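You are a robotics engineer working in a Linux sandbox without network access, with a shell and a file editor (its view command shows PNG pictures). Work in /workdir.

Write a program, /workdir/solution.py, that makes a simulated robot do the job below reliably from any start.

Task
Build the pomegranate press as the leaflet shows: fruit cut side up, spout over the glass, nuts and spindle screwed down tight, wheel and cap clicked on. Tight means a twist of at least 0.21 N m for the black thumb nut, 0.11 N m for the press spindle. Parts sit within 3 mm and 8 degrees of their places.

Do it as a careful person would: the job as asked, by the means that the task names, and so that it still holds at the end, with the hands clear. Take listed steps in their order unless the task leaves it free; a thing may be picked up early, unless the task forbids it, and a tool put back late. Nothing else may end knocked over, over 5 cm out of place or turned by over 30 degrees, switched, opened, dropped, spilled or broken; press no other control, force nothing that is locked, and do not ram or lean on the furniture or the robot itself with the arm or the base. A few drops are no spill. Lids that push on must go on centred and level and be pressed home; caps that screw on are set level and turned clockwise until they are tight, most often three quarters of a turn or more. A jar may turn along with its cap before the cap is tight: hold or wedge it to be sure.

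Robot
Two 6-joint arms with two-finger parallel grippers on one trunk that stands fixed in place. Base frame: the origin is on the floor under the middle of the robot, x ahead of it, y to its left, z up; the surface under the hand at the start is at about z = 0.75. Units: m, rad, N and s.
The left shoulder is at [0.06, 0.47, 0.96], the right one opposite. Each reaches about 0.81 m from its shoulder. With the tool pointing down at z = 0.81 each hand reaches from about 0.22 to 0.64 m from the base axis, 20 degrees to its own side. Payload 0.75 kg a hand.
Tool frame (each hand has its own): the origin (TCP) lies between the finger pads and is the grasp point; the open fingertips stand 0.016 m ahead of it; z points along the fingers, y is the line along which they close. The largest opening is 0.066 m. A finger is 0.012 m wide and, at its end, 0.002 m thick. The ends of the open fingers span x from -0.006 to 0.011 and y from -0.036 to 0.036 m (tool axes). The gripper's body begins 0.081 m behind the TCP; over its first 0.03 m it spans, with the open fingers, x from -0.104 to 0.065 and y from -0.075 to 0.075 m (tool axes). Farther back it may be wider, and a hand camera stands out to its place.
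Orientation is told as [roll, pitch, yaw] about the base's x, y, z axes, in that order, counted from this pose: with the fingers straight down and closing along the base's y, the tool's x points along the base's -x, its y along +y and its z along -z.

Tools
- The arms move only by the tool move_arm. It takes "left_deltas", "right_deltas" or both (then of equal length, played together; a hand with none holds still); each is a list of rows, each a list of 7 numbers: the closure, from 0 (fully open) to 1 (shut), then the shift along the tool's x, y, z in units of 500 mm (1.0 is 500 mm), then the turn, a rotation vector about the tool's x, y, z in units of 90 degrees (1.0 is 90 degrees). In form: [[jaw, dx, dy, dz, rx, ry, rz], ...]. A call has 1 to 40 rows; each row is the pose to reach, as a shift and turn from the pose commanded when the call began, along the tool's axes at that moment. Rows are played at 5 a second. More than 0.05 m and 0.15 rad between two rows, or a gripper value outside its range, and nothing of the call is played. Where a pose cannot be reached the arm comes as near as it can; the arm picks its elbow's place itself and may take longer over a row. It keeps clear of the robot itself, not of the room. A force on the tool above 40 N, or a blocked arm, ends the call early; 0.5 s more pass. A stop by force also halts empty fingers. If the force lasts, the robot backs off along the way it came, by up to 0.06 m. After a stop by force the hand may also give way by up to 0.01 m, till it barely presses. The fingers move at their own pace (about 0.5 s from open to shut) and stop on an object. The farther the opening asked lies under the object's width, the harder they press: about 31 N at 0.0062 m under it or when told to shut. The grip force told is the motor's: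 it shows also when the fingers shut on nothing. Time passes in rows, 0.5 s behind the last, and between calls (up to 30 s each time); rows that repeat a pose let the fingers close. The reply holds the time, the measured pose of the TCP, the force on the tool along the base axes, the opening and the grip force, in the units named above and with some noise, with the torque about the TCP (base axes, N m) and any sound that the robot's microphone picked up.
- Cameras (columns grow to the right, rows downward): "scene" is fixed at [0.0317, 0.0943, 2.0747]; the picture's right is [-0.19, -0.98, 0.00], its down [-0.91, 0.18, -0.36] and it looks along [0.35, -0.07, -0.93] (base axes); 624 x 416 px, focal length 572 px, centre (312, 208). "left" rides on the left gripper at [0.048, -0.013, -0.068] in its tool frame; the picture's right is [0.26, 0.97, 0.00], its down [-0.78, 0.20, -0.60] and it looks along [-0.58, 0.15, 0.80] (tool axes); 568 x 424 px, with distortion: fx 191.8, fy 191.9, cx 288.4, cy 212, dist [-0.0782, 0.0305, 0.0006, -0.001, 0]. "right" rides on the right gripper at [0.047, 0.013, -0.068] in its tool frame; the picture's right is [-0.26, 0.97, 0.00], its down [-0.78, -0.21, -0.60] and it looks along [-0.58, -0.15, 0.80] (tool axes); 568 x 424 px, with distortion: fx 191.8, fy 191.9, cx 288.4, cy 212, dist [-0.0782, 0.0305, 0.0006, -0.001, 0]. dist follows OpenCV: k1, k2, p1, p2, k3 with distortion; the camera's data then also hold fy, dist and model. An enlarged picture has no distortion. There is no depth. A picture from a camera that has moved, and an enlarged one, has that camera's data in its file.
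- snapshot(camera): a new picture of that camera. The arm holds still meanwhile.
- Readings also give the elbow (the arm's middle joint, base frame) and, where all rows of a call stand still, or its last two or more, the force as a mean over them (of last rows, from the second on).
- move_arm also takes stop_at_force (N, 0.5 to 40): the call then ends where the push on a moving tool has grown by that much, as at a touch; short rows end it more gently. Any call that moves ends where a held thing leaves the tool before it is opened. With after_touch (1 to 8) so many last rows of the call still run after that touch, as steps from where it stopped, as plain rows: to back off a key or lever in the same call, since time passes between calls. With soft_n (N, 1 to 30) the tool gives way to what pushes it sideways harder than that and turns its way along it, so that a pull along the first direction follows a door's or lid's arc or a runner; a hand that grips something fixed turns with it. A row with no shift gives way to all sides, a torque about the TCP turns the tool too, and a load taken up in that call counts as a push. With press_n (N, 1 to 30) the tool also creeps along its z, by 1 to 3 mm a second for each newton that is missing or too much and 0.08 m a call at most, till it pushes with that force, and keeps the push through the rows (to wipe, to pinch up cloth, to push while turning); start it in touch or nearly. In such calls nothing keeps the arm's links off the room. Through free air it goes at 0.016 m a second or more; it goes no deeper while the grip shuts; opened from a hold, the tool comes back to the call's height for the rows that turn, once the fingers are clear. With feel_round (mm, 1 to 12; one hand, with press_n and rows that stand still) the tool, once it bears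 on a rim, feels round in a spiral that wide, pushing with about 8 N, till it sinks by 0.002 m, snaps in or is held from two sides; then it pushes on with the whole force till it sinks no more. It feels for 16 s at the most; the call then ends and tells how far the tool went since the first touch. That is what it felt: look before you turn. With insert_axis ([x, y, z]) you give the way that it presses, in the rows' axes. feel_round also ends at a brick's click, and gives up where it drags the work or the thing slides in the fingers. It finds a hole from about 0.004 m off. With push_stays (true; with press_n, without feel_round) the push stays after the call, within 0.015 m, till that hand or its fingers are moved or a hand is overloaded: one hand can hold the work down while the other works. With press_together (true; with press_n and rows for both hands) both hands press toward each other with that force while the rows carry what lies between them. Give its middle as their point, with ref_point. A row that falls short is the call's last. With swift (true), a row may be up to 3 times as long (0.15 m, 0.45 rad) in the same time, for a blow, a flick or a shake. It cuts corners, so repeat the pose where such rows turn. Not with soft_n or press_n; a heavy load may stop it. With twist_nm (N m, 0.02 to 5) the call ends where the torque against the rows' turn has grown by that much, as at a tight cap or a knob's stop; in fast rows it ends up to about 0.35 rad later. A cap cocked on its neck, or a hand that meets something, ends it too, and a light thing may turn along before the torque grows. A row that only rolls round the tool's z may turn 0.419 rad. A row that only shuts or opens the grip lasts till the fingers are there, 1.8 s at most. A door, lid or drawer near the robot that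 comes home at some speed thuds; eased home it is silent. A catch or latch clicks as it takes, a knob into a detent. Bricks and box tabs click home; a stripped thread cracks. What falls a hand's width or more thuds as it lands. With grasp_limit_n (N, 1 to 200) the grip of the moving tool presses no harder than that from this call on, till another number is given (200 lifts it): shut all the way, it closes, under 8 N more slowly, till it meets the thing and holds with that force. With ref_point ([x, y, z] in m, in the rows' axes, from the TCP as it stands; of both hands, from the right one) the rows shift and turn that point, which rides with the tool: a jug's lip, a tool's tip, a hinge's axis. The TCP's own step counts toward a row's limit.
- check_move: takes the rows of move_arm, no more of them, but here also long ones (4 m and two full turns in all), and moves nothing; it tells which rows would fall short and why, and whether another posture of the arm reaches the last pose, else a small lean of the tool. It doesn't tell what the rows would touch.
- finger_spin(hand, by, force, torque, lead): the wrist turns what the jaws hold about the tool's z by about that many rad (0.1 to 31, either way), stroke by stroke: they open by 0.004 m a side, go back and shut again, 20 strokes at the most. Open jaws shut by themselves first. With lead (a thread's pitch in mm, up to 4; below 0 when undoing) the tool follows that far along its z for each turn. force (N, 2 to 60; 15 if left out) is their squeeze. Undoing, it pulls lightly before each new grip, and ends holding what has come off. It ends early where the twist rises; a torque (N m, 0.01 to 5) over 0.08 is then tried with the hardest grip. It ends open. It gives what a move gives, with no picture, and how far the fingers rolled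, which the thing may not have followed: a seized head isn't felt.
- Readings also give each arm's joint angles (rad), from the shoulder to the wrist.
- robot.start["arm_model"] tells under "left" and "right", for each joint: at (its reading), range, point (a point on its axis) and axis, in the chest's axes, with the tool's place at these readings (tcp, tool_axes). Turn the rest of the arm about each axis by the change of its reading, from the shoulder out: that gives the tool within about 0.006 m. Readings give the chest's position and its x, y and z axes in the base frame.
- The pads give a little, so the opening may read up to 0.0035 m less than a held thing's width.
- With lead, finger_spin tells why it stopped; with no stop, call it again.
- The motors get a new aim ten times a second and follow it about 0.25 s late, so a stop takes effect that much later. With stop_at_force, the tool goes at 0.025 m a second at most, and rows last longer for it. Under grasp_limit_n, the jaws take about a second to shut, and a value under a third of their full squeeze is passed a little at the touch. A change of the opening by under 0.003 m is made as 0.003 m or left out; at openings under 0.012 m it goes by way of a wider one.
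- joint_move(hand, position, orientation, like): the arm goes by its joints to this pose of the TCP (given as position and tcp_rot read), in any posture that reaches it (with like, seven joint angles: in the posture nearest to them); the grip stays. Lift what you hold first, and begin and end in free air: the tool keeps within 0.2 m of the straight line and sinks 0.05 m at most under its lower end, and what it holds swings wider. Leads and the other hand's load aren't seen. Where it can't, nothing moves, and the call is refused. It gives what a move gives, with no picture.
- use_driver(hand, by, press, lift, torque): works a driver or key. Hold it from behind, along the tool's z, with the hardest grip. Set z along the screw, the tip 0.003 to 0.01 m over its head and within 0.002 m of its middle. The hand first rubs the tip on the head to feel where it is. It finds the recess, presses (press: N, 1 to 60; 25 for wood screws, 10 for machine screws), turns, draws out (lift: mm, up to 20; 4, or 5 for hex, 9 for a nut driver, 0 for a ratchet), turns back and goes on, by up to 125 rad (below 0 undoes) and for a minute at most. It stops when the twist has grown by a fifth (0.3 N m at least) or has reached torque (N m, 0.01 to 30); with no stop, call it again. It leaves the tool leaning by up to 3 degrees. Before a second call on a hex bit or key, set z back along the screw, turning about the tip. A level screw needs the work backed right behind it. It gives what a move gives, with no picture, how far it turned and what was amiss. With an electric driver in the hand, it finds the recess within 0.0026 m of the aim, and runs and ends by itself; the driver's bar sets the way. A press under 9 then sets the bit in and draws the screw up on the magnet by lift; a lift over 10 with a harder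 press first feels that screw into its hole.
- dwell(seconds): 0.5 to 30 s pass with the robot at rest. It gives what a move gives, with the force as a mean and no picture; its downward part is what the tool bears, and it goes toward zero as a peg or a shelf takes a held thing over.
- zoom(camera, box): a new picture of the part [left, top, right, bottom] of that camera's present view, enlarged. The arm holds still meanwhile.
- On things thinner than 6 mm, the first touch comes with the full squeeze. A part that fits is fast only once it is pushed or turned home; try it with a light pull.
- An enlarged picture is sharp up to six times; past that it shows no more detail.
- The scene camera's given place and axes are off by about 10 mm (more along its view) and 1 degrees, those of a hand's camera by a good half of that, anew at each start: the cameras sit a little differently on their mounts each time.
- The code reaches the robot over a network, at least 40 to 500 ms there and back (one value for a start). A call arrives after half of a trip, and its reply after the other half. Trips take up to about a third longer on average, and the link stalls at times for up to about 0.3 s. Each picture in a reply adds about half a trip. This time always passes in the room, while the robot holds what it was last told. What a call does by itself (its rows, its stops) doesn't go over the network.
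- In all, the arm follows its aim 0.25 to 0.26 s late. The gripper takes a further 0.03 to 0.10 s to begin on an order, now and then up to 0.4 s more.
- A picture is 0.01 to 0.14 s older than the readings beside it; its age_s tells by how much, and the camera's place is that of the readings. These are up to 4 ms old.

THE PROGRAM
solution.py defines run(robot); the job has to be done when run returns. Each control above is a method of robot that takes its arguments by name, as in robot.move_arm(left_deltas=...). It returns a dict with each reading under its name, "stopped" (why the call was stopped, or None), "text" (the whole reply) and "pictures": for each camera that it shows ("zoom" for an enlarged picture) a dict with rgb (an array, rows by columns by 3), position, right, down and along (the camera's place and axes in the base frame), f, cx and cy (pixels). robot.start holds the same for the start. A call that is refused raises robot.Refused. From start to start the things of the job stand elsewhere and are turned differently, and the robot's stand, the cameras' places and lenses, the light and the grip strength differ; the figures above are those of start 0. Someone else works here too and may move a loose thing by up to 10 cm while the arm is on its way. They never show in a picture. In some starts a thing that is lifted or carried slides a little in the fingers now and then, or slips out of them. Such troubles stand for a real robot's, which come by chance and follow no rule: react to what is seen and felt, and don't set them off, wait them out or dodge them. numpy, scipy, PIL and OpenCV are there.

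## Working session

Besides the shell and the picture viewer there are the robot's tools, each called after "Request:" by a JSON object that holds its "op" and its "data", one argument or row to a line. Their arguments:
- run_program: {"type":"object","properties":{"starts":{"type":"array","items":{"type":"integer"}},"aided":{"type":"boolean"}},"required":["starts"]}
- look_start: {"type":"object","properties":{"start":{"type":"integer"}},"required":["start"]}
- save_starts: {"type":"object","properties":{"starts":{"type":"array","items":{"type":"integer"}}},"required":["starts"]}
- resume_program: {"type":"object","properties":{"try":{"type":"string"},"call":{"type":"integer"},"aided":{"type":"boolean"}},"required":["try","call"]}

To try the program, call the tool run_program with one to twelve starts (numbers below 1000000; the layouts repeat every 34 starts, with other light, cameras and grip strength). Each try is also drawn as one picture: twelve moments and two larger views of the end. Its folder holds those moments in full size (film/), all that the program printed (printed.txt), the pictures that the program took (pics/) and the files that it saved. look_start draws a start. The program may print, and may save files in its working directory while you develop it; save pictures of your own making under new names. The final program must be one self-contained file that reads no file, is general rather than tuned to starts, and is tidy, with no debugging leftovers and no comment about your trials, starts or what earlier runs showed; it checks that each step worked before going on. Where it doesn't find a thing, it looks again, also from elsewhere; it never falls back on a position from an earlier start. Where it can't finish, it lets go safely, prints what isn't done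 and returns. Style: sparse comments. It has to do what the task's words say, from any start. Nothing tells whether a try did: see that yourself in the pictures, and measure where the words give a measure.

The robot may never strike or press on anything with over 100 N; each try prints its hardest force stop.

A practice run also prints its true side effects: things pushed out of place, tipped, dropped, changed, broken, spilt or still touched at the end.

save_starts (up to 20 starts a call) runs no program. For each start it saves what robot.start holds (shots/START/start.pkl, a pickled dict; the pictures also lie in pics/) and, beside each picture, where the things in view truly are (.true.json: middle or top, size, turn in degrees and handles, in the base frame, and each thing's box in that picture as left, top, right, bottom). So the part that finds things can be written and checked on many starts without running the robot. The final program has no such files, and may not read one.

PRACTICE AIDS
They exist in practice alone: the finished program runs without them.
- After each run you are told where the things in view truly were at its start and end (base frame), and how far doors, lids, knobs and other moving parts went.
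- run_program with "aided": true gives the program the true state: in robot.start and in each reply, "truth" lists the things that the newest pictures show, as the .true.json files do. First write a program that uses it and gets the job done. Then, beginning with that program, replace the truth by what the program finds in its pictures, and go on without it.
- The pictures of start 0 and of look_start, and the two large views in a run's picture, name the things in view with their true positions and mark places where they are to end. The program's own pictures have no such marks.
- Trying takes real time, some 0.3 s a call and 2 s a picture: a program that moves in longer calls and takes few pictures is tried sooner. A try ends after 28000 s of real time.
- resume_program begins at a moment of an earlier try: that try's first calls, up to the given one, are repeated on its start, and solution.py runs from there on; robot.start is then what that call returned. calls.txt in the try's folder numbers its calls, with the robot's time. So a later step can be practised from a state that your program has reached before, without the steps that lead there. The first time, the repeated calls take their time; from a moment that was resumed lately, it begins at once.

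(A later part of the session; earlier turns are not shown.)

```bash
cd /workdir; cat src/i_skills.py src/k_job.py
```

```text
# ---------------------------------------------------------------- taking and setting down

HOVER = 6 * MM


def resting_poses(thing):
    """The ways in which a thing may be left on the table, at the origin; one that lies keeps its slope."""
    kind = thing.kind
    if not lies(thing.T):
        return [frame((0, 0, TABLE), rz(yaw)) for yaw in np.arange(0, kind.symmetry or 0.1, 30 * DEG)]
    poses = [lying((0, 0, 0), yaw, math.asin(thing.T[2, 2]), kind) for yaw in np.arange(8) * math.pi / 4]
    return [raised(T, TABLE - apply(T, kind.skin)[:, 2].min()) for T in poses]


class Handler(Cell):
    """Takes things and sets them down."""

    def lookout(self, arm, T, height, thing=None):
        """Joint readings for a look from over a pose of the tool: this high, or higher to take in the thing."""
        best = q = arm.readings(T)
        if q is None:
            raise Trouble("a pose is out of reach")
        for rise in (height / 2, *(height + np.arange(6) * 0.015)):
            leg, _ = lifted(arm, q, T[2, 3] + rise)
            if leg is None:
                break
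            best = leg[-1]
            if rise >= height and (thing is None or arm.covers(apply(inv(arm.tool(best)) @ thing.T, thing.kind.skin)).all()):
                break
        return best

    def find_close(self, arm, thing):
        """Measures a thing that is about to be taken; tells how far it is from where it was thought to be."""
        before = thing.T
        if lies(before):
            return self.find_lying_close(arm, thing)
        turn = 3 if thing.kind.symmetry else 0.01
        lean = 0.3 if thing.parent is None else 1.5
        fit = self.sight(arm, thing, [5, 5, 1.5], [lean, lean, turn])
        if fit.score < 0.25:
            thing.lose()
        thing.T = fit.T if thing.parent else level(fit.T, fit.T[2, 3])
        return norm(offset(before, fit.T)[:2])

    def find_lying_close(self, arm, thing):
        kind, before = thing.kind, thing.T
        view = self.aim(arm, thing, 0.015)
        centre = [*apply(before, (0, 0, kind.at)), math.atan2(before[1, 2], before[0, 2]), math.asin(before[2, 2])]
        fit = match_metal([(view, view.steeliness(2.5))], kind, centre, [5 * MM, 5 * MM, 3 * MM, 8 * DEG, 6 * DEG])
        keep(view, [(kind.shape, fit.T)], thing.name)  #DBG
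        log(f"  lying {thing.name} score {fit.score:.2f} tilt {tilt_of(fit.T) / DEG:.0f} {mmdeg(offset(before, fit.T))}")  #DBG
        if fit.score < 0.3:
            thing.lose()
        thing.T = fit.T
        return norm(offset(before, fit.T)[:2])

    def grasp(self, arm, thing, grip):
        """Brings the open fingers round a thing."""
        kind = thing.kind
        G = grip_pose(kind, *grip)
        over = thing.obstacles()[:, 7].max() - (thing.T @ G)[2, 3] + 0.022
        if arm.jaw > 0:
            arm.set_jaw(FULL_OPENING)
        self.travel(arm, self.lookout(arm, thing.T @ G, over + 0.015 + 0.03 * max(grip[1], 0), thing))
        if self.find_close(arm, thing) > 0.012:
            raise Trouble(f"the {thing.name} has shifted")
        goal = thing.T @ G
        arm.set_jaw(kind.open)
        for T in (raised(goal, over - 0.002), raised(goal, over - 0.008)):
            if arm.readings(T, arm.q) is not None:
                arm.line(T)
                break
        arm.settle(raised(goal, arm.T[2, 3] - goal[2, 3]), within=1.0 * MM, slack=4 * MM, tries=3)
        arm.line(raised(goal, 1.0 * MM), 0.008)
        arm.settle(goal, within=0.8 * MM, tries=3)

    def pick(self, arm, thing, grip):
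        kind, rise = thing.kind, self.rise_of(thing)
        log(f"pick {thing.name} {arm.side} az {grip[0] / DEG:.0f} tilt {grip[1] / DEG:.0f} {grip[2]}")  #DBG
        self.grasp(arm, thing, grip)
        arm.set_jaw(0, kind.force)
        width = kind.width if grip[2] else 16 * MM
        if not max(width - 5 * MM, 0.4 * width) < arm.opening < width + 5 * MM:
            arm.set_jaw(kind.open)
            self.withdraw(arm, thing)
            raise Missing(f"the fingers did not close on the {thing.name}")
        thing.mount(arm)
        thing.pose[1, 3] -= apply(thing.pose, rz(grip[0]) @ (0, grip[2] * kind.aside, kind.at))[1]
        arm.held, arm.gripped = thing, arm.opening
        goal = raised(arm.T, rise)
        arm.line(goal, 0.008)
        if goal[2, 3] - arm.T[2, 3] > 3 * MM:
            arm.settle(goal, within=2 * MM, slack=3 * MM, tries=2)

    def rise_of(self, thing):
        """How far a thing has to go straight up to come free."""
        if thing.parent is self.rack:
            return (0.045 if thing.name == "column" else 0.008) + HOVER
        return 0.012

    def withdraw(self, arm, thing):
        height = thing.obstacles()[:, 7].max() + 0.022
        for T in (raised(arm.T, max(height - arm.T[2, 3], 0.005)), raised(arm.T, 0.012)):
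            if arm.readings(T, arm.q) is not None:
                return arm.line(T, 0.012)

    def sight_held(self, arm):
        thing = arm.held
        view = self.aim(arm, thing, 8 * MM)
        fit = self.sight(arm, thing, [1.5, 0.5, 1.5], [3 if thing.kind.aside else 1, 3, 1.5], view, arm.T[:3, :3])
        if fit.score < 0.2:
            raise Trouble(f"the {thing.name} does not sit in the fingers as it should")
        thing.T = fit.T
        return view

    def release(self, arm, parent):
        thing, arm.held = arm.held, None
        thing.mount(parent)
        arm.set_jaw(thing.kind.ajar)
        arm.lag = np.clip(arm.lag, -DEAD_BAND, DEAD_BAND)
        self.withdraw(arm, thing)
        arm.set_jaw(FULL_OPENING)

    def sink(self, arm, goal, depth, speed, **options):
        """Lowers the tool toward `depth` under the goal; tells how far above the goal it has stayed."""
        leg = arm.leg(arm.q, raised(goal, -depth))
        if leg is None:
            raise Trouble("the way down is out of reach")
        arm.follow([leg], speed, free=False, **options)
        log(f"  sink {mmdeg(-arm.stray(goal, (0, 0, 0.01)))}")  #DBG
        return arm.T[2, 3] - goal[2, 3]

    def set_down(self, arm, T):
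        """Stands the held thing on the table."""
        thing = arm.held
        self.travel(arm, self.lookout(arm, raised(T, 0.012) @ inv(thing.pose), 0.015))
        if not lies(T):
            self.sight_held(arm)
        goal = T @ inv(thing.pose)
        arm.line(raised(goal, 5 * MM), 0.012)
        self.sink(arm, goal, 3.5 * MM, 0.003)
        self.release(arm, None)
        thing.T = thing.T if lies(T) else level(thing.T)

    def fit_in(self, arm, seat, turn):
        """Lowers the held thing into its seat on the press."""
        thing = arm.held

        def tool(height):
            return raised(self.base.T @ seat.pose() @ frame(R=rz(turn)), height) @ inv(thing.pose)

        for attempt in range(4):
            self.travel(arm, self.lookout(arm, tool(seat.rise + HOVER), 0.025), gap=0.012 if attempt == 0 else 0.0)
            self.sight_press(arm, views=[self.sight_held(arm)])
            foot = thing.pose[:3, 3]
            arm.line(tool(seat.rise + HOVER), 0.012)
            arm.settle(tool(seat.rise + 1.5 * MM), foot, within=seat.play, rise=HOVER)
            entry = max(seat.rise - 9 * MM, 0)
            if not entry or self.sink(arm, tool(entry), 0, 0.003) < 4.5 * MM:
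                if self.slide_down(arm, tool(0), 0.006 if entry else 0.003) < np.clip(seat.rise / 3, 2.5 * MM, 6 * MM):
                    return
            arm.line(tool(seat.rise + HOVER), 0.008)
        raise Trouble(f"the {thing.name} does not go into its place")

    def slide_down(self, arm, goal, speed):
        """Goes on down after a stop by force, which may be only the joints' friction, as long as it gets anywhere."""
        height = arm.T[2, 3] - goal[2, 3]
        while True:
            before, height = height, self.sink(arm, goal, 3 * MM, speed, stop_at_force=22)
            if not arm.reply["stopped"] or before - height < 3 * MM:
                return height

    def check_seated(self, arm, thing, seat):
        """Measures a thing that has been let go on the press; tells whether it sits as it should."""
        arm.line(arm.tool(self.lookout(arm, arm.T, 0.025, thing)))
        wanted = seat.pose()
        thing.pose = level(frame(wanted[:3, 3], thing.pose[:3, :3]), wanted[2, 3])
        self.sight_press(arm, skip=[thing])
        fit = self.sight(arm, thing, [2, 2, 2], [1.5, 1.5, 2 if thing.kind.symmetry else 0.01])
        thing.T = fit.T
        error = offset(wanted, thing.pose)
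        log(f"seated {thing.name} {mmdeg(error)[:3]} tilt {tilt_of(thing.pose) / DEG:.1f}")  #DBG
        return fit.score > 0.2 and norm(error[:3]) < 2.7 * MM and tilt_of(thing.pose) < 5 * DEG

    def spots(self, thing, near, avoid=None, count=10):
        """Free poses on the table for a thing, well apart, and as near to a point as may be."""
        step = 4 * MM
        grid = np.stack(np.meshgrid(np.arange(0.2, 0.7, step), np.arange(-0.5, 0.6, step), indexing="ij"), -1)
        points = np.c_[grid.reshape(-1, 2), np.full(grid[..., 0].size, TABLE)]
        others = self.obstacles(thing) if avoid is None else np.vstack([self.obstacles(thing), avoid])
        others[:, 6] = 0
        inland, bare = self.ground(points)
        room = np.float32(np.min([distances(points, others, False), inland + 0.004, bare + 0.014], 0).reshape(grid.shape[:2]))
        attitudes, found = resting_poses(thing), []
        for T in attitudes:
            footprint = np.zeros((81, 81), np.uint8)
            for skin in thing.kind.skins:
                cv2.fillConvexPoly(footprint, cv2.convexHull(np.int32(apply(T, skin)[:, 1::-1] / step + 40.5)), 1)
            free = cv2.erode(room, footprint, borderValue=0)
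            price = np.where(free > 0.015, norm(grid - near[:2]) + 3 * np.maximum(0.04 - free, 0), np.inf)
            for _ in range(max(count // len(attitudes), count // 3)):
                if price.min() < np.inf:
                    spot = grid[np.unravel_index(price.argmin(), price.shape)]
                    found.append(shifted(T, (*spot, 0)))
                    price[norm(grid - spot) < 0.045] = np.inf
        return found

    def stances(self, thing, T, rise, seat=False):
        return Stances(thing, T, rise, self.obstacles(thing), seat)

    def let_go(self):
        """Gets both hands empty and away from the things."""
        for arm in self.arms:
            if arm.held is not None:
                raise Trouble("holding")
            arm.set_jaw(FULL_OPENING)

    def move_over(self, carry, thing, spot):
        self.pick(carry.arm, thing, carry.grip)
        self.set_down(carry.arm, spot @ frame(R=rz(carry.turn)))


# ---------------------------------------------------------------- the job

class Seat:
    """A part's place on the base (mm), how far above it the part begins to engage, and the aim it needs there.

    `over` names the parts on which it is centred, wherever they have come to sit.
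    """

    def __init__(self, name, at, rise, play, over=()):
        self.name, self.at, self.rise, self.play, self.over = name, np.array(at) * MM, rise * MM, play * MM, over
        self.guides = []

    def pose(self):
        centres = [thing.pose[:2, 3] for thing in self.guides]
        return frame((*(np.mean(centres, 0) if centres else self.at[:2]), self.at[2]))


def seats():
    return [Seat("glass", (0, RING_Y, 15.8), 4.2, 0.5),
            Seat("strainer", (0, RING_Y, 45.8), 12, 0.6, ["glass"]),
            Seat("pan", (0, 0, 72), 7, 0.5),
            Seat("disc", (0, 0, 76), 7, 0.5, ["pan"]),
            Seat("fruit", (0, 0, 85), 3, 0.4, ["disc"]),
            Seat("basket", (0, 0, 76), 35, 0.5, ["disc", "fruit"]),
            Seat("plate", (0, 0, 111.2), 15, 0.5, ["basket"]),
            *[Seat("column", (x, 0, 15.8), 176.4, 0.4) for x in (-ROD_X, ROD_X)],
            Seat("crossbar", (0, 0, 155.8), 36.4, 0.4),
            *[Seat("washer", (x, 0, 169.8), 22.4, 0.4) for x in (-ROD_X, ROD_X)],
            *[Seat("nut", (x, 0, 173.8), 18.4, 0.4) for x in (-ROD_X, ROD_X)],
            Seat("spindle", (0, 0, 144), 38, 0.5, ["crossbar"]),
            Seat("wheel", (0, 0, 198), 11, 0.4, ["spindle"]),
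            Seat("cap", (0, 0, 211), 7, 0.4, ["wheel"])]


class Builder(Mover):
    def __init__(self, robot):
        super().__init__(robot)
        self.to_do = seats()

    def plan(self, seat):
        """The thing for a seat, the way to take it, and the spot where it changes hands or grip, if it has to."""
        loose = [t for t in self.named(seat.name) if t.parent is not self.base and t.T is not None]
        if not loose:
            raise Missing(f"the {seat.name} is not to be seen")
        goal, options = self.base.T @ seat.pose(), []
        ends = {t: (self.stances(t, t.T, self.rise_of(t)), self.stances(t, goal, seat.rise + HOVER + 2 * MM, True)) for t in loose}
        for thing, (source, target) in ends.items():
            options += [(way.price, thing, way, None) for way in carries(self.arms, source, target)[:1]]
        if min([9] + [option[0] for option in options]) > 5:
            for thing, (source, target) in ends.items():
                for spot in self.spots(thing, goal[:3, 3]):
                    stop = self.stances(thing, spot, 0.02)
                    onward = carries(self.arms, stop, target)[:1]
                    for first, second in itertools.product(onward and carries(self.arms, source, stop)[:1], onward):
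                        options.append((2 + max(first.price, second.price) + 0.3 * min(first.price, second.price), thing, first, spot))
        if not options:
            raise Trouble(f"no way is found to bring the {seat.name} to its place")
        log(f"plan {seat.name} {sorted((round(o[0], 1), o[3] is None) for o in options)[:4]}")  #DBG
        return min(options, key=lambda option: option[0])[1:]

    def install(self, seat):
        seat.guides = [self.named(name)[0] for name in seat.over]
        thing, way, spot = self.plan(seat)
        if spot is not None:
            self.move_over(way, thing, spot)
            return False
        self.pick(way.arm, thing, way.grip)
        self.fit_in(way.arm, seat, way.turn)
        self.release(way.arm, self.base)
        if not self.check_seated(way.arm, thing, seat):
            raise Trouble(f"the {thing.name} does not sit right")
        return True

    def step(self):
        if self.rack is None:
            return self.get_bearings()
        self.take_stock()
        if self.headroom(self.base.T) < 0 and all(t.parent is not self.base for t in self.named("column")):
            self.bring_base_nearer()
        elif self.install(self.to_do[0]):
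            self.to_do.pop(0)

    def build(self):
        setbacks = 0
        while self.to_do:
            try:
                self.step()
            except Trouble as trouble:
                log("TROUBLE", trouble)  #DBG
                setbacks += 1
                if setbacks > 2:
                    raise
                self.let_go()
            checkpoint(self)  #DBG
```

```bash
cd /workdir; cat src/g_survey.py src/j_drag.py
```

```text
# ---------------------------------------------------------------- finding the things from above

AREA = np.array([(x, y, z) for x in (0.22, 0.85) for y in (-0.5, 0.64) for z in (TABLE, TABLE + 0.06)])


def overview(robot, camera, points=AREA, detail=0.9 * MM):
    """One large picture of the scene camera, pieced together from enlarged ones."""
    lens = camera.lens
    size, centre = np.array(lens["rgb"].shape[1::-1]), np.array([lens["cx"], lens["cy"]])
    local = apply(inv(camera.camera(None)[0]), points)
    pixels = np.clip(local[:, :2] / local[:, 2:] * lens["f"] + centre, 0, size)
    tile = size // np.clip(round(local[:, 2].mean() / lens["f"] / detail), 2, 6)
    low = np.minimum(pixels.min(0).astype(int), size - tile)
    high = np.maximum(pixels.max(0).astype(int), low + tile)
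    scale = size[0] / tile[0]
    whole = np.zeros((*((high - low) * scale).astype(int)[::-1], 3), np.uint8)
    steps = [np.linspace(a, b - t, math.ceil((b - a) / t)).astype(int) for a, b, t in zip(low, high, tile)]
    for corner in itertools.product(*steps):
        part = robot.zoom(camera="scene", box=[int(v) for v in (*corner, *(corner + tile))])["pictures"]["zoom"]
        gain = scale * lens["f"] / part["f"]
        shift = (centre - low) * scale - 0.5 - gain * (np.array([part["cx"], part["cy"]]) - 0.5)
        cv2.warpAffine(np.ascontiguousarray(part["rgb"][..., :3]), np.c_[np.eye(2) * gain, shift], whole.shape[1::-1],
                       whole, borderMode=cv2.BORDER_TRANSPARENT)
    cx, cy = (centre - low) * scale
    return View({"rgb": whole, "f": lens["f"] * scale, "cx": cx, "cy": cy}, camera.camera(None)[0])


class TopView:
    """The overview laid flat on the table, a millimetre to the pixel; rows run along x, columns along y."""

    def __init__(self, view):
        self.view, self.origin = view, AREA.min(0) - (0.03, 0.03, 0)
        self.size = ((np.ptp(AREA, axis=0)[1::-1] + 0.09) / MM).astype(int)
        corners = np.float32([(0, 0), (1, 0), (0, 1), (1, 1)] * self.size)
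        self.H = cv2.getPerspectiveTransform(np.float32([view.pixels(self.point(c[::-1])) for c in corners]), corners)
        self.rgb = self.flatten(view.smooth)
        shown = cv2.warpPerspective(np.ones(view.size[::-1], np.uint8), self.H, self.size) > 0
        r, g, b = np.moveaxis(np.log(self.rgb + 4), 2, 0)
        middle = slice(100, 450), slice(300, 1000)
        warmth, blush = (v - np.median(v[middle]) for v in (r - b, r - g))
        wood = shown & (abs(warmth) < 0.22) & (abs(blush) < 0.12) & (g > np.median(g[middle]) - 0.8)
        light = cv2.blur(g * wood, (121, 121)) / np.maximum(cv2.blur(wood * np.float32(1), (121, 121)), 1e-3)
        grey = warmth < -0.35
        self.colours = {"wood": wood, "grey": grey, "red": (blush > 0.4) & (warmth > 0), "any": shown,
                        "black": grey & (g < light - 0.15), "white": grey & (g > light + 0.2),
                        "steel": grey & (g > light - 0.7), "clear": (abs(warmth + 0.28) < 0.14) & (abs(blush + 0.14) < 0.08),
                        "brass": (warmth > 0.1) & (blush < 0.1), "seeds": cv2.dilate(np.uint8(blush > 0.25), np.ones((7, 7))) > 0}
        self.edges, self.glare = oriented_edges(self.rgb), self.rgb[..., 0] > 235
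        contours = cv2.findContours(cv2.morphologyEx(np.uint8(wood), cv2.MORPH_OPEN, np.ones((9, 9))),
                                    cv2.RETR_EXTERNAL, cv2.CHAIN_APPROX_SIMPLE)[0]
        table = cv2.fillConvexPoly(np.zeros(wood.shape, np.uint8), cv2.convexHull(max(contours, key=cv2.contourArea)), 1)
        self.inland = cv2.distanceTransform(np.pad(table, 1), cv2.DIST_L2, 5)[1:-1, 1:-1] * MM
        self.leaflet = self.pale_sheet()

    def pale_sheet(self):
        """The cells of the leaflet, the one large pale thing at the back of the table."""
        pale = np.uint8(self.colours["grey"] & ~self.colours["black"] & (self.inland > 0))
        pale = cv2.morphologyEx(cv2.morphologyEx(pale, cv2.MORPH_CLOSE, np.ones((5, 5))), cv2.MORPH_OPEN, np.ones((5, 15)))
        pale[:int((0.6 - self.origin[0]) / MM)] = 0
        contours = cv2.findContours(pale, cv2.RETR_EXTERNAL, cv2.CHAIN_APPROX_SIMPLE)[0]
        sheet = np.zeros_like(pale)
        for contour in contours:
            if cv2.contourArea(contour) > 2e4 and cv2.boundingRect(contour)[2] > 300:
                cv2.fillPoly(sheet, [contour], 1)
        sheet = cv2.morphologyEx(cv2.morphologyEx(sheet, cv2.MORPH_CLOSE, np.ones((3, 91))), cv2.MORPH_OPEN, np.ones((3, 101)))
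        return cv2.dilate(sheet, np.ones((7, 15))) > 0

    def flatten(self, image):
        return cv2.warpPerspective(image, self.H, self.size, borderMode=cv2.BORDER_REPLICATE)

    def point(self, cell, height=0.0):
        """The point at this height over the table that is seen at a cell."""
        ground = self.origin + np.r_[cell, 0] * MM
        return ground + (self.view.eye - ground) * height / (self.view.eye[2] - TABLE)

    def cells(self, points):
        eye = self.view.eye
        ground = eye + (points - eye) * (eye[2] - TABLE) / (eye[2] - points[..., 2:])
        return (ground - self.origin)[..., :2] / MM

    def at_height(self, image, height):
        """Moves what an image shows at this height (mm) to the cells that lie right under it."""
        a, b = (self.cells(self.origin + np.array([k, k, height]) * MM)[::-1] for k in (0, 1))
        return cv2.warpAffine(image, np.c_[np.diag(b - a), a], self.size, flags=cv2.INTER_LINEAR | cv2.WARP_INVERSE_MAP)

    def gain(self, height):
        return 1 / (1 - height * MM / (self.view.eye[2] - TABLE))

    def circles(self, radius, height):
        """For each cell, how well a level circle of this radius and height (mm) stands over it."""
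        total = 0
        for k in range(48):
            dx, dy = heading(k * math.tau / 48)[:2] * radius * self.gain(height)
            total = total + np.roll(self.edges[(k + 1) // 2 % 12], (-round(dy), -round(dx)), (0, 1))
        return self.at_height(total / 48, height)

    def share(self, colour, inner, outer, height):
        """For each cell, the share of a level ring over it that has this colour."""
        n = int(outer * self.gain(height)) + 1
        radius = np.hypot(*np.mgrid[-n:n + 1, -n:n + 1]) / self.gain(height)
        kernel = np.float32((radius >= inner) & (radius <= outer))
        return self.at_height(cv2.filter2D(np.float32(self.colours[colour]), -1, kernel / kernel.sum()), height)

    def likeness(self, name):
        rims, colour, *ring = LOOKS[name]
        return np.mean([self.circles(*rim) for rim in rims], 0) * np.minimum(0.15 + 1.2 * self.share(colour, *ring), 1)

    def peaks(self, image, count):
        image = image * (self.inland > 0) * ~self.leaflet
        found = np.argwhere((image == maximum_filter(image, 15)) & (image > 0.3 * image.max()))
        return [(image[tuple(cell)], self.point(cell)) for cell in found[np.argsort(-image[tuple(found.T)])[:count]]]

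    def cover(self, things, margin=3):
        """The cells at which these things are seen."""
        mask = np.zeros(self.size[::-1], np.uint8)
        for thing in things:
            for skin in thing.kind.skins:
                cv2.fillConvexPoly(mask, cv2.convexHull(np.int32(self.cells(apply(thing.T, skin))[:, ::-1])), 1)
        return cv2.dilate(mask, np.ones((2 * margin + 1,) * 2)) > 0

    def patches(self, mask, gaps=3, specks=5):
        """Middle cell, long and short side, direction and area of each patch of a mask, the largest first."""
        mask = cv2.morphologyEx(mask.astype(np.uint8), cv2.MORPH_CLOSE, np.ones((gaps, gaps)))
        mask = cv2.morphologyEx(mask, cv2.MORPH_OPEN, np.ones((specks, specks)))
        found = []
        for contour in cv2.findContours(mask, cv2.RETR_EXTERNAL, cv2.CHAIN_APPROX_SIMPLE)[0]:
            corners = cv2.boxPoints(cv2.minAreaRect(contour))[:, ::-1]
            short, long = sorted((corners[1] - corners[0], corners[2] - corners[1]), key=norm)
            found.append((corners.mean(0), norm(long) * MM, norm(short) * MM, math.atan2(long[1], long[0]),
                          cv2.contourArea(contour) * MM ** 2))
        return sorted(found, key=lambda patch: -patch[4])

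    def fit(self, shape, T, others=(), shift=2.0, turn=0.0):
        doubt = spread([shift, shift, 1.5], [0.1, 0.1, turn + 0.01])
        return refine([(self.view, [(t.kind.shape, t.T) for t in others])], shape, T, doubt, T, (3, 2, 1.5, 1, 1))


class Ground:
    """Tells how far points lie inside the table's edge, and how far from anything but bare table."""

    def __init__(self, top):
        bare = cv2.morphologyEx(np.uint8(top.colours["wood"] | top.glare), cv2.MORPH_CLOSE, np.ones((5, 5))) | (top.inland < 4 * MM)
        self.origin = top.origin
        self.maps = np.dstack([top.inland, cv2.distanceTransform(bare, cv2.DIST_L2, 5) * MM])[::2, ::2].copy()

    def __call__(self, points):
        cells = np.clip((points - self.origin)[:, :2] / (2 * MM), 0, np.array(self.maps.shape[:2]) - 1).astype(int)
        return self.maps[cells[:, 0], cells[:, 1]].T


# Rims (radius, height) of each round thing; then its colour and the ring (radii, height) that has this colour.
LOOKS = {
    "pan": ([(46, 19.5), (43.2, 19.5)], "steel", 8, 36, 4),
    "basket": ([(34, 49.5), (30.6, 49.5)], "steel", 31, 33.5, 50),
    "disc": ([(29, 8.5)], "white", 7, 27, 9),
    "fruit": ([(28.1, 26.2)], "seeds", 8, 22, 26),
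    "wheel": ([(29.1, 13), (29.1, 5), (4.5, 19)], "black", 8, 26, 13),
    "plate": ([(29, 5), (29, 0), (9, 29.5)], "black", 0, 26, 6),
    "strainer": ([(24.6, 21.5), (16.4, 16)], "steel", 0, 24, 18),
    "nut": ([(16, 15.5), (4.5, 15.5)], "black", 6, 14, 16),
    "cap": ([(10.2, 11.5), (10.1, 0)], "red", 0, 8, 12),
    "glass": ([(19.8, 41.5), (20, 0), (17, 7.3)], "clear", 0, 15, 20),
    "washer": ([(12, 3.5), (4.6, 3.5)], "brass", 6, 11, 4),
    "bush": ([(13, 25.5), (6.6, 25.5)], "red", 15, 30, 14),
}


def find_base(top):
    fits = []
    for cell, long, short, direction, _ in top.patches(top.colours["red"]):
        if 0.12 < short and long < 0.4:
            for yaw in direction + np.arange(4) * math.pi / 2:
                prior = frame(top.point(cell, 0.02) - 0.02 * UP, rz(yaw)) @ frame((0, 0.025, 0))
                doubt = np.c_[spread([12, 12, 0], [0, 0, 5])[:, [0, 1, 5]],
                              np.r_[unit(prior[:3, 3] - top.view.eye) * 0.02, 0, 0, 0], spread(0, 0.7)[:, 3:5]]
                fits.append(locate([(top.view, ())], BASE, prior, doubt))
    best = max(fits, key=lambda fit: fit.merit, default=None)
    return best if best and best.score > 0.3 else None


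def find_rack(top):
    """Finds the rack by the washers, the tops of the columns and the holder on it."""
    marks = [(top.circles(12, 21.5), RACK_SEATS["washer"]), (top.circles(13, 33.5) + top.circles(6.8, 34), [HOLDER]),
             ((top.circles(9.5, 149.5) + top.circles(4.5, 149.5)) / 2, RACK_SEATS["column"])]
    marks = [(cv2.dilate(image, np.ones((2, 2)), anchor=(0, 0))[::2, ::2], seats) for image, seats in marks]
    options = []
    for yaw in np.arange(0, 360, 1.5) * DEG:
        total = sum(np.roll(image, -np.round(rz(yaw)[:2] @ seat / 2).astype(int), (0, 1)) for image, seats in marks for seat in seats)
        options.append((total.max(), frame(top.point(2 * np.array(np.unravel_index(total.argmax(), total.shape))), rz(yaw))))
    fits = [top.fit(LOADED_RACK, T, turn=1.5) for _, T in sorted(options, key=lambda option: -option[0])[:6]]
    return max(fits, key=lambda fit: fit.score)


def turned_to(top, point, colour, marks):
    """The upright pose at a point that lays the most of these marks (mm) on a colour."""
    poses = [frame(point, rz(yaw)) for yaw in np.arange(0, 360, 2) * DEG]
    cells = [np.clip(top.cells(apply(T, np.array(marks) * MM)), 0, top.size[::-1] - 1).astype(int) for T in poses]
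    hits = np.array([top.colours[colour][tuple(c.T)].mean() for c in cells])
    hits = sum(np.roll(hits, k) for k in range(-2, 3)) / 5
    return poses[hits.argmax()], hits.max()


def find_standing(top, name, others, count=6):
    """Upright poses at which a thing of this name may stand, with a rating of each."""
    kind, found = KINDS[name], []
    shown = top.at_height(np.float32(~top.cover([t for t in others if t.name != "rack"], 0)), kind.top / MM / 2)
    for likeness, point in top.peaks(top.likeness("bush" if name == "crossbar" else name) * shown, count):
        T, backing = frame(point), 1.0
        if name == "crossbar":
            T, backing = turned_to(top, point, "red", [(s * x, y, 14) for s in (-1, 1) for x in (25, 40, 55, 84) for y in (-10, 10)])
        elif name == "pan":
            T, _ = turned_to(top, point, "grey", [(x, -y, 10) for y in range(52, 80, 4) for x in (-6, 0, 6)])
        fit = top.fit(kind.shape, T, others, turn=2.0 if kind.symmetry else 0.0)
        found.append((backing * math.sqrt(max(likeness, 0) * fit.score), level(fit.T)))
    return found


def find_lying(top, name, others):
    """The best match of a long metal thing that lies where none of the others is."""
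    kind, image = KINDS[name], top.view.steeliness(0.7)
    for thing in others:
        for skin in thing.kind.skins if thing.name != "rack" else ():
            cv2.fillConvexPoly(image, cv2.convexHull(np.int32(top.view.pixels(apply(thing.T, skin)))), -0.5)
    flat = top.flatten(np.maximum(image, 0))
    spots = cv2.blur(flat, (15, 15)) - 2 * cv2.blur(flat, (75, 75))
    fits = []
    for _, point in top.peaks(top.at_height(spots, 15), 4):
        for yaw in np.arange(4) * math.pi / 2:
            centre = [*point[:2], TABLE + kind.width / 2 + 2 * MM, yaw, 5 * DEG]
            fits.append(match_metal([(top.view, image)], kind, centre, [9 * MM, 9 * MM, 2 * MM, 0.6, 5 * DEG], 6))
    return max(fits, key=lambda fit: fit.score, default=Fit(frame()))


def survey(top, wanted, known):
    """Finds things like the wanted ones, the plainest first, apart from each other and from the known ones."""
    found, names = [], [thing.name for thing in wanted]
    options = [(rating, name, T) for name in sorted(set(names) & {*LOOKS, "crossbar"}) for rating, T in find_standing(top, name, known)]

    def familiar(name, T):
        return any(t.name == name and t.T is not None and norm(offset(t.T, T)[:2]) < 7 * MM for t in wanted)

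    for rating, name, T in sorted(options, key=lambda option: -option[0] - 0.1 * familiar(*option[1:])):
        thing = Thing(name, T)
        others = np.vstack([t.obstacles() for t in known + found])
        free = distances(apply(T, thing.kind.skin * (0.7, 0.7, 0) + (0, 0, 0.008)), others).min() > 0
        if rating > (0.18 if name == "glass" else 0.3) and free and sum(t.name == name for t in found) < names.count(name):
            if not familiar(name, T):  #DBG
                log(f"found {name} {rating:.2f} {T[:2, 3] * 1e3}")  #DBG
            found.append(thing)
    if "spindle" in names:
        fit = find_lying(top, "spindle", known + found)
        if not familiar("spindle", fit.T):  #DBG
            log(f"found spindle {fit.score:.2f} {fit.T[:3, 3] * 1e3} tilt {tilt_of(fit.T) / DEG:.0f}")  #DBG
        found += [Thing("spindle", fit.T)] if fit.score > 0.48 else []
    return found


def find_clutter(top, things):
    """Obstacles for the leaflet, which leans back, and for whatever else is on the table."""
    rows = []
    if top.leaflet.any():
        x, y = top.origin[:2, None] + np.array(np.nonzero(top.leaflet)) * MM
        foot = y[x < x.min() + 0.04]
        rows += [[x.min() + 0.155 + 0.2 * h, (foot.min() + foot.max()) / 2, 0.15, np.ptp(foot) / 2, 0, 0, 0, TABLE + h + 0.1, 1, 0]
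                 for h in (0, 0.1, 0.2)]
    plain = top.colours["wood"] | top.glare | top.cover(things, 6)
    plain |= cv2.dilate(np.uint8(top.leaflet), np.ones((21, 61))) > 0
    strange = np.uint8(top.colours["any"] & (top.inland > 6 * MM) & ~plain)
    strange = cv2.morphologyEx(cv2.morphologyEx(strange, cv2.MORPH_CLOSE, np.ones((7, 7))), cv2.MORPH_OPEN, np.ones((11, 11)))
    for row in range(0, int((0.8 - top.origin[0]) / MM), 50):
        for y, x, width, length, _ in cv2.connectedComponentsWithStats(strange[row:row + 50])[2][1:]:
            middle = top.point((row + x + length / 2, y + width / 2))
            rows.append([*middle[:2], length * MM / 2, width * MM / 2, 0, 0, 0, TABLE + min(0.05, width * MM + 0.01), 1, 0])
    return np.array(rows).reshape(-1, 10)


# ---------------------------------------------------------------- pulling the base within reach

ROD_GRIP = (3 * MM, 0, 7 * MM)


def backed_off(G):
    """A pose of the tool on a rod, drawn back along the fingers till they are clear of it."""
    return G @ frame((0, 0, -min(0.035 / max(norm(G[:2, 2]), 0.01), (0.22 - G[2, 3]) / -G[2, 2])))


def between(A, B, share):
    return nudged(A, offset(A, B) * share)


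class Mover(Handler):
    """Clears the way and slides the base to where a hand can stand upright over its screws."""

    def headroom(self, T):
        """How much reach is to spare for turning the spindle and both nuts with an upright hand."""
        spare = []
        for x, height in ((0, 0.252), (-ROD_X * MM, 0.225), (ROD_X * MM, 0.225)):
            wrist = apply(T, (x, 0, height + TOOL_LENGTH))
            spare.append(max(0.599 - norm(wrist - arm.shoulder) for arm in self.arms))
        return min(spare)

    def sweep(self, goal):
        rows = np.array([self.base.obstacles(between(self.base.T, goal, s))[0] for s in np.linspace(0, 1, 12)])
        rows[:, 6:8] = 0, 2
        return rows

    def in_the_way(self, goal, margin=0.012):
        rows = self.sweep(goal)
        loose = [t for t in self.things if t is not self.base and t.parent is None and t.T is not None]
        return [t for t in loose if distances(apply(t.T, t.kind.skin), rows, floor=False).min() < margin]

    def choose_stand(self):
        options, now = [], yaw_of(self.base.T)
        for x, y in itertools.product(np.arange(0.33, 0.52, 0.008), np.arange(-0.2, 0.28, 0.008)):
            T = frame((x, y, TABLE), rz(math.copysign(math.pi / 2, math.sin(now))))
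            spare = self.headroom(T)
            if spare > 2 * MM and self.ground(apply(T, self.base.kind.skins[0]))[0].min() > 3 * MM:
                moved = self.in_the_way(T)
                if self.rack not in moved:
                    options.append((len(moved) + 25 * abs(y) + 3 * math.exp(-spare / 0.004), x, y, T))
        if not options:
            raise Trouble("there is no room for the base within reach")
        return min(options, key=lambda option: option[:3])[3]

    def put_aside(self, thing, avoid):
        source, options = self.stances(thing, thing.T, self.rise_of(thing)), []
        for spot in self.spots(thing, thing.T[:3, 3], avoid):
            ways = carries(self.arms, source, self.stances(thing, spot, 0.02))
            options += [(way.price + 6 * norm(spot[:2, 3] - thing.T[:2, 3]), way, spot) for way in ways[:1]]
        if not options:
            raise Trouble(f"there is no place to put the {thing.name} aside")
        _, way, spot = min(options, key=lambda option: option[0])
        self.move_over(way, thing, spot)

    def rod_grips(self, arm, goal):
        """Poses of the tool on the rod of its side, in the base's frame, with the jaws closing along the pull."""
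        x = max((-ROD_X * MM, ROD_X * MM), key=lambda x: -arm.sign * apply(self.base.T, (x, 0, 0))[1])
        poses, others, options = [between(self.base.T, goal, s) for s in (0, 0.33, 0.67, 1)], self.obstacles(self.base), []
        pull = unit(apply(goal, (x, 0, 0)) - apply(self.base.T, (x, 0, 0))) @ poses[1][:3, :3]
        for height, tilt, azimuth in itertools.product((0.1, 0.125, 0.15, 0.165), TILTS, np.arange(24) * math.tau / 24):
            G, price, q = hand_pose((x, 0, height), azimuth, tilt, ROD_GRIP), 0, None
            askew = 1 - (G[:3, 1] @ pull) ** 2
            stations = [(T, G) for T in poses] + [(T, backed_off(G)) for T in (poses[0], goal)]
            for T, pose in stations if askew < 0.6 else ():
                q = arm.readings(T @ pose, q)
                gap = 0 if q is None else clearance(arm, q, np.vstack([others, self.base.obstacles(T)]), 0.036)
                if gap < 6 * MM:
                    break
                price = max(price, strain(q) + 4 * math.exp(-gap / 0.008))
                if T is goal and pose is not G:
                    options.append((price + 25 * height + 0.3 * abs(tilt) + 8 * askew, G))
        return sorted(options, key=lambda option: option[0])[:40]

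    def plan_drag(self, stand):
        """A pose on the way to the stand, as far as may be, and the grips by which the base gets there."""
        def apart(A, B):
            a, b = (apply(G, HAND_BALLS[:, :3]) for G in (A, B))
            return (norm(a[:, None] - b) - HAND_BALLS[:, 3:] - HAND_BALLS[:, 3]).min() > 0.012

        for share in (1, 0.6, 0.3):
            goal = between(self.base.T, stand, share)
            pairs = itertools.product(*[self.rod_grips(arm, goal) for arm in self.arms])
            pairs = [(p + r, A, B) for (p, A), (r, B) in pairs if apart(A, B)]
            if pairs:
                return goal, dict(zip(self.arms, min(pairs, key=lambda pair: pair[0])[1:]))
        raise Trouble("the hands cannot reach the rods of the base")

    def drag(self, stand):
        goal, grips = self.plan_drag(stand)
        log("drag", [(round(G[2, 3], 2), round(tilt_of(G @ frame(R=DOWN)) / DEG), round(abs(G[1, 1]), 2)) for G in grips.values()])  #DBG
        for arm, G in grips.items():
            self.travel(arm, self.lookout(arm, self.base.T @ backed_off(G), 0), alone=arm is self.arms[0])
            self.sight_press(arm, 5, 2)
            arm.set_jaw(0.036)
            arm.line(self.base.T @ backed_off(G))
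            arm.line(self.base.T @ G)
            arm.settle(self.base.T @ G, within=1 * MM, slack=2 * MM, tries=3)
        for arm in self.arms:
            arm.set_jaw(0, 200)
        holds, aim = [inv(self.base.T) @ arm.T for arm in self.arms], self.base.T
        for _ in range(2):
            start, aim = aim, nudged(aim, offset(self.base.T, goal))
            if not all(3 * MM < arm.opening < 11 * MM for arm in self.arms) or not self.haul(holds, start, aim):
                break
            log(f"  hauled {mmdeg(offset(goal, self.base.T))}")  #DBG
        for arm in self.arms:
            arm.set_jaw(0.036)
            arm.lag = np.clip(arm.lag, -DEAD_BAND, DEAD_BAND)
        for arm, G in grips.items():
            arm.line(arm.T @ inv(G) @ backed_off(G))
            arm.set_jaw(FULL_OPENING)
        self.park(self.arms[1])
        self.sight_press(self.arms[0], 8, 5)

    def haul(self, holds, start, end):
        """Moves both hands with the base and reckons its pose from theirs; tells whether they got through."""
        count = int(max(norm(offset(start, end)[:3]) / 0.005, norm(offset(start, end)[3:]) / 0.02)) + 1
        for steps in np.array_split(np.r_[np.arange(1, count + 1), count] / count, count // 38 + 1):
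            paths = [[arm.readings(between(start, end, s) @ hold, arm.q) for s in steps] for arm, hold in zip(self.arms, holds)]
            if any(q is None for path in paths for q in path):
                return False
            orders = {arm: arm.rows(path) for arm, path in zip(self.arms, paths)}
            reply = self.robot.move_arm(**{arm.side + "_deltas": rows for arm, (rows, _) in orders.items()})
            for arm, (_, aim) in orders.items():
                arm.took(reply, aim, False)
            a, c, b, d = (apply(T, ROD_GRIP) for T in holds + [arm.T for arm in self.arms])
            turn = math.atan2((d - b)[1], (d - b)[0]) - math.atan2((c - a)[1], (c - a)[0])
            self.base.T = level(frame((b + d) / 2, rz(turn)) @ frame(-(a + c) / 2))
            if reply["stopped"]:
                return False
        return True

    def bring_base_nearer(self):
        goal = self.choose_stand()
        blocking = self.in_the_way(goal)
        log(f"stand {goal[:2, 3] * 1e3} way {[t.name for t in blocking]}")  #DBG
        if blocking:
            self.put_aside(blocking[0], self.sweep(goal))
        else:
            self.drag(goal)
```

```bash
cd /workdir; cat m_exp.py; cat ed.py; cat L; cat sim.py; cat sim_extra.py; cat st.py; ls runs | tail -8; ls
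```

```text
def show(c, tag):
    t = [x for x in (c.robot.truth or []) if any(k in x['name'] for k in WATCH)] if not isinstance(c.robot.truth, dict) else [x for x in c.robot.truth['things'] if any(k in x['name'] for k in WATCH)]
    log(tag, [(x['name'][-8:], x['centre'], x.get('yaw'), x.get('tilt')) for x in t if x['centre'][2] > 0.8])
WATCH = ['nut']
def run(robot):
    c = begin(robot)
    try:
        arm = c.arms[1]; thing = [t for t in c.named('nut') if t.parent is c.base][0]
        T0 = arm.T
        def wind(to):
            arm.set_jaw(0.044)
            q = arm.q.copy(); q[5] = to
            arm.follow([list(np.linspace(arm.q, q, 20))])
        for start, by, force in ((-1.7, 1.0, 15), (-1.7, 3, 15), (-1.7, 3, 8), (0, 3, 15), (-2.8, 8, 30)):
            wind(start); t = arm.reply['time_s']
            r = c.robot.finger_spin(hand=arm.side, by=by, force=force, torque=0.3, lead=1.25); arm.took(r)
            log('spin', start, by, force, round(r['time_s'] - t), said(r), arm.T[:3, 3] * 1e3, arm.opening, arm.q[5].round(2), r['right_torque'])
            arm.look(apply(arm.T, [(-.03, -.03, .01), (.03, .03, .01)])); show(c, 'after')
        wind(-2.7)
        for k in range(5):
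            arm.set_jaw(0, 15); t = arm.reply['time_s']
            r = c.robot.move_arm(right_deltas=[[1, 0, 0, 0, 0, 0, a / (math.pi / 2)] for a in np.linspace(0, 5.4, 19)[1:]], twist_nm=0.12); arm.took(r)
            log('own', round(r['time_s'] - t), said(r), arm.T[:3, 3] * 1e3, arm.opening, arm.q[5].round(2), r['right_torque'])
            arm.look(apply(arm.T, [(-.03, -.03, .01), (.03, .03, .01)])); show(c, 'after')
            wind(-2.7)
            if r['stopped']: break
        checkpoint(c)
    except Exception:
        log(traceback.format_exc()[-800:])
def sub(p,*pairs):
    p='/workdir/src/'+p if not p.startswith('/') else p
    s=open(p).read()
    for a,b in zip(pairs[::2],pairs[1::2]):
        assert s.count(a)==1,(p,a,s.count(a))
        s=s.replace(a,b)
    open(p,'w').write(s)
def cut(p,a,b,new):
    """replace from marker a up to (not including) marker b"""
    p='/workdir/src/'+p
    s=open(p).read(); assert s.count(a)==1,(p,a,s.count(a))
    i=s.index(a); j=len(s) if b is None else s.index(b,i+1)
    open(p,'w').write(s[:i]+new+s[j:])
#!/bin/bash
# L run [n]: short log
grep -v '\[k' /workdir/runs/$1/log.txt | grep -v '^    [lr]' | tail -${2:-60} | cut -c1-200
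"""Planning only: ideal arms, no pictures. sim.py [starts]"""
exec(open('/workdir/st.py').read())
LOG=[]
def log(*a): LOG.append(' '.join(map(str,a)))
def checkpoint(c): pass
def over(n):
    d=sorted(glob.glob(f'/workdir/runs/01[12]_start{n}'))[-1]
    o=pickle.load(open(d+'/over.pkl','rb'));c=pickle.load(open(d+'/cal.pkl','rb'))
    return View(o,c['scene']),c['base']
class R:
    start=pickle.load(open('/workdir/shots/0/start.pkl','rb'))
def _play(s,path,free=True,lead=True,**o):
    s.q=path[-1]; s.rowsum=getattr(s,'rowsum',0)+len(path)
def _jaw(s,opening,force=None):
    s.jaw=1-opening/FULL_OPENING; s.opening=max(opening,s.want)
def _settle(s,T,*a,**k):
    q=s.readings(T,s.q)
    if q is None: log('settle out of reach')
    else: s.q=q
    return 0
Arm.play,Arm.set_jaw,Arm.settle,Arm.want=_play,_jaw,_settle,0.007
class Sim(Builder):
    def setup(s,n):
        v,B=over(n); s.top=TopView(v); s.base.T=B
        for a in s.arms: a.q=s.rest(a)
        s.rack=Thing('rack',level(find_rack(s.top).T)); s.things+=[s.rack]+[Thing(k) for k in PARTS]
        for name,S in RACK_SEATS.items():
            for t,at in zip(s.named(name),S): t.mount(s.rack,frame(np.array(at)*MM))
        Builder.take_stock(s); s.ground.maps[...,1]=1
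        sp=s.named('spindle')[0]
        if sp.T is None:
            tr=[t for t in json.load(open(f'/workdir/shots/{n}/pics/000_scene.true.json'))['things'] if 'spindle' in t['name']][0]
            sp.T=lying((*tr['centre'][:2],TABLE+.013),0.5,8*DEG,sp.kind)
    def look_over(s): return s.top
    def take_stock(s):
        for a in s.arms: s.park(a)
    def find_close(s,arm,thing): arm.want=thing.kind.width; return 0
    def sight_held(s,arm): pass
    def sight_press(s,arm,*a,**k): arm.want=arm.want if arm.held else .007
    def check_seated(s,arm,thing,seat): thing.pose=level(frame(seat.pose()[:3,3],thing.pose[:3,:3]),seat.pose()[2,3]); return True
    def sink(s,arm,goal,depth,speed,**o):
        Builder.sink(s,arm,goal,depth,speed,**o); arm.settle(goal); return 0
    def haul(s,holds,start,end):
        s.base.T=end
        for a,h in zip(s.arms,holds): a.settle(end@h)
        return True
    def let_go(s): raise
exec(open('/workdir/sim_extra.py').read())
def trial(n):
    LOG.clear(); t0=time.time(); c=Sim(R); c.setup(n); err=''
    try: c.build()
    except Exception as e:
        err=traceback.format_exc().splitlines(); err=' '.join(l.split(', in ')[-1] for l in err if ', in ' in l)[-70:]+' '+err[-1]
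        pickle.dump(0,open('/dev/null','wb')); c.robot=None
    picks=[l.split() for l in LOG if l.startswith('pick')]
    out=f"{n} {time.time()-t0:.0f}s {[l[6:18] for l in LOG if l.startswith('stand')][-1:]} "+' '.join(f"{p[1][:4]}{p[2][0].upper()}{p[6]}" for p in picks)+'\n      '+err
    return out.rstrip(),c
if __name__=='__main__':
    from multiprocessing import Pool
    def f(n): return trial(n)[0]
    ns=[int(a) for a in sys.argv[1:]] or [0,1,3,5,6,7,10,12,13,15,16,17,19]
    for o in Pool(2).imap(f,ns): print(o,flush=True)
import json
def why(c,st,tilts=TILTS):
    for arm in c.arms:
        out=[]
        for tilt in tilts:
            best=None
            for side in (1,-1) if st.thing.kind.aside else (1,):
              for a in azimuths(st.thing,side):
                T=st.T@grip_pose(st.thing.kind,a,tilt,side)
                q=arm.readings(T) if T[2,2]<0.1 else None
                if q is None: continue
                top=arm.readings(raised(T,st.rise),q)
                g=clearance(arm,q,st.obstacles,st.opening,exempt=st.own,floor=False)
                if top is not None and (best is None or g>best[0]): best=(g,a)
            if best: out.append(f"{tilt/DEG:.0f}:{best[0]*1e3:.0f}")
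        print('  ',arm.side,' '.join(out))
def explain(c):
    seat=c.to_do[0]
    for t in c.named(seat.name):
        if t.parent is c.base: continue
        print(t.name,t.T[:3,3]*1e3,'axis',t.T[:3,2].round(2).tolist(),'rack',c.rack.T[:2,3]*1e3,round(yaw_of(c.rack.T)/DEG),'in rack',(inv(c.rack.T)@t.T)[:3,3]*1e3)
        why(c,c.stances(t,t.T,c.rise_of(t)))
    print(' seat'); why(c,c.stances(t,c.base.T@seat.pose(),seat.rise+HOVER+2*MM,True))
"""Loads a checkpoint offline."""
import glob,os,sys
exec(''.join(open(f).read() for f in sorted(glob.glob('/workdir/src/*.py')))+'\n'+open('/workdir/debug.py').read())
def log(*a): print(*a)
def keep(*a): pass
def load(run,n):
    class U(pickle.Unpickler):
        def persistent_load(s,k): return None if k=='robot' else globals().get(k[6:],Ground) if k.startswith('class ') else KINDS[k]
    c=U(open(f'/workdir/runs/{run}/state{n}.pkl','rb')).load()
    c.to_do=seats()[len(seats())-len(c.to_do):]
    return c
017_start0
018_start0
019_start0
020_start0
021_start0
022_start0
023_start0
024_start0
L
__pycache__
build.py
cal0.pkl
cal1_0.pkl
cal1_14.pkl
cal1_7.pkl
debug.py
dev.py
ed.py
exp1.py
fitarm.py
kin.py
lay.py
ld.py
m_collect.py
m_exp.py
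m_run.py
meas.py
mont.py
ov.py
pics
plot.py
resume.txt
runs
sfm.py
shots
sim.py
sim_extra.py
solution.py
src
st.py
start0
stop.txt
t.py
t0.txt
t1.txt
t2.py
t_survey.py
tmp.pkl
v
```

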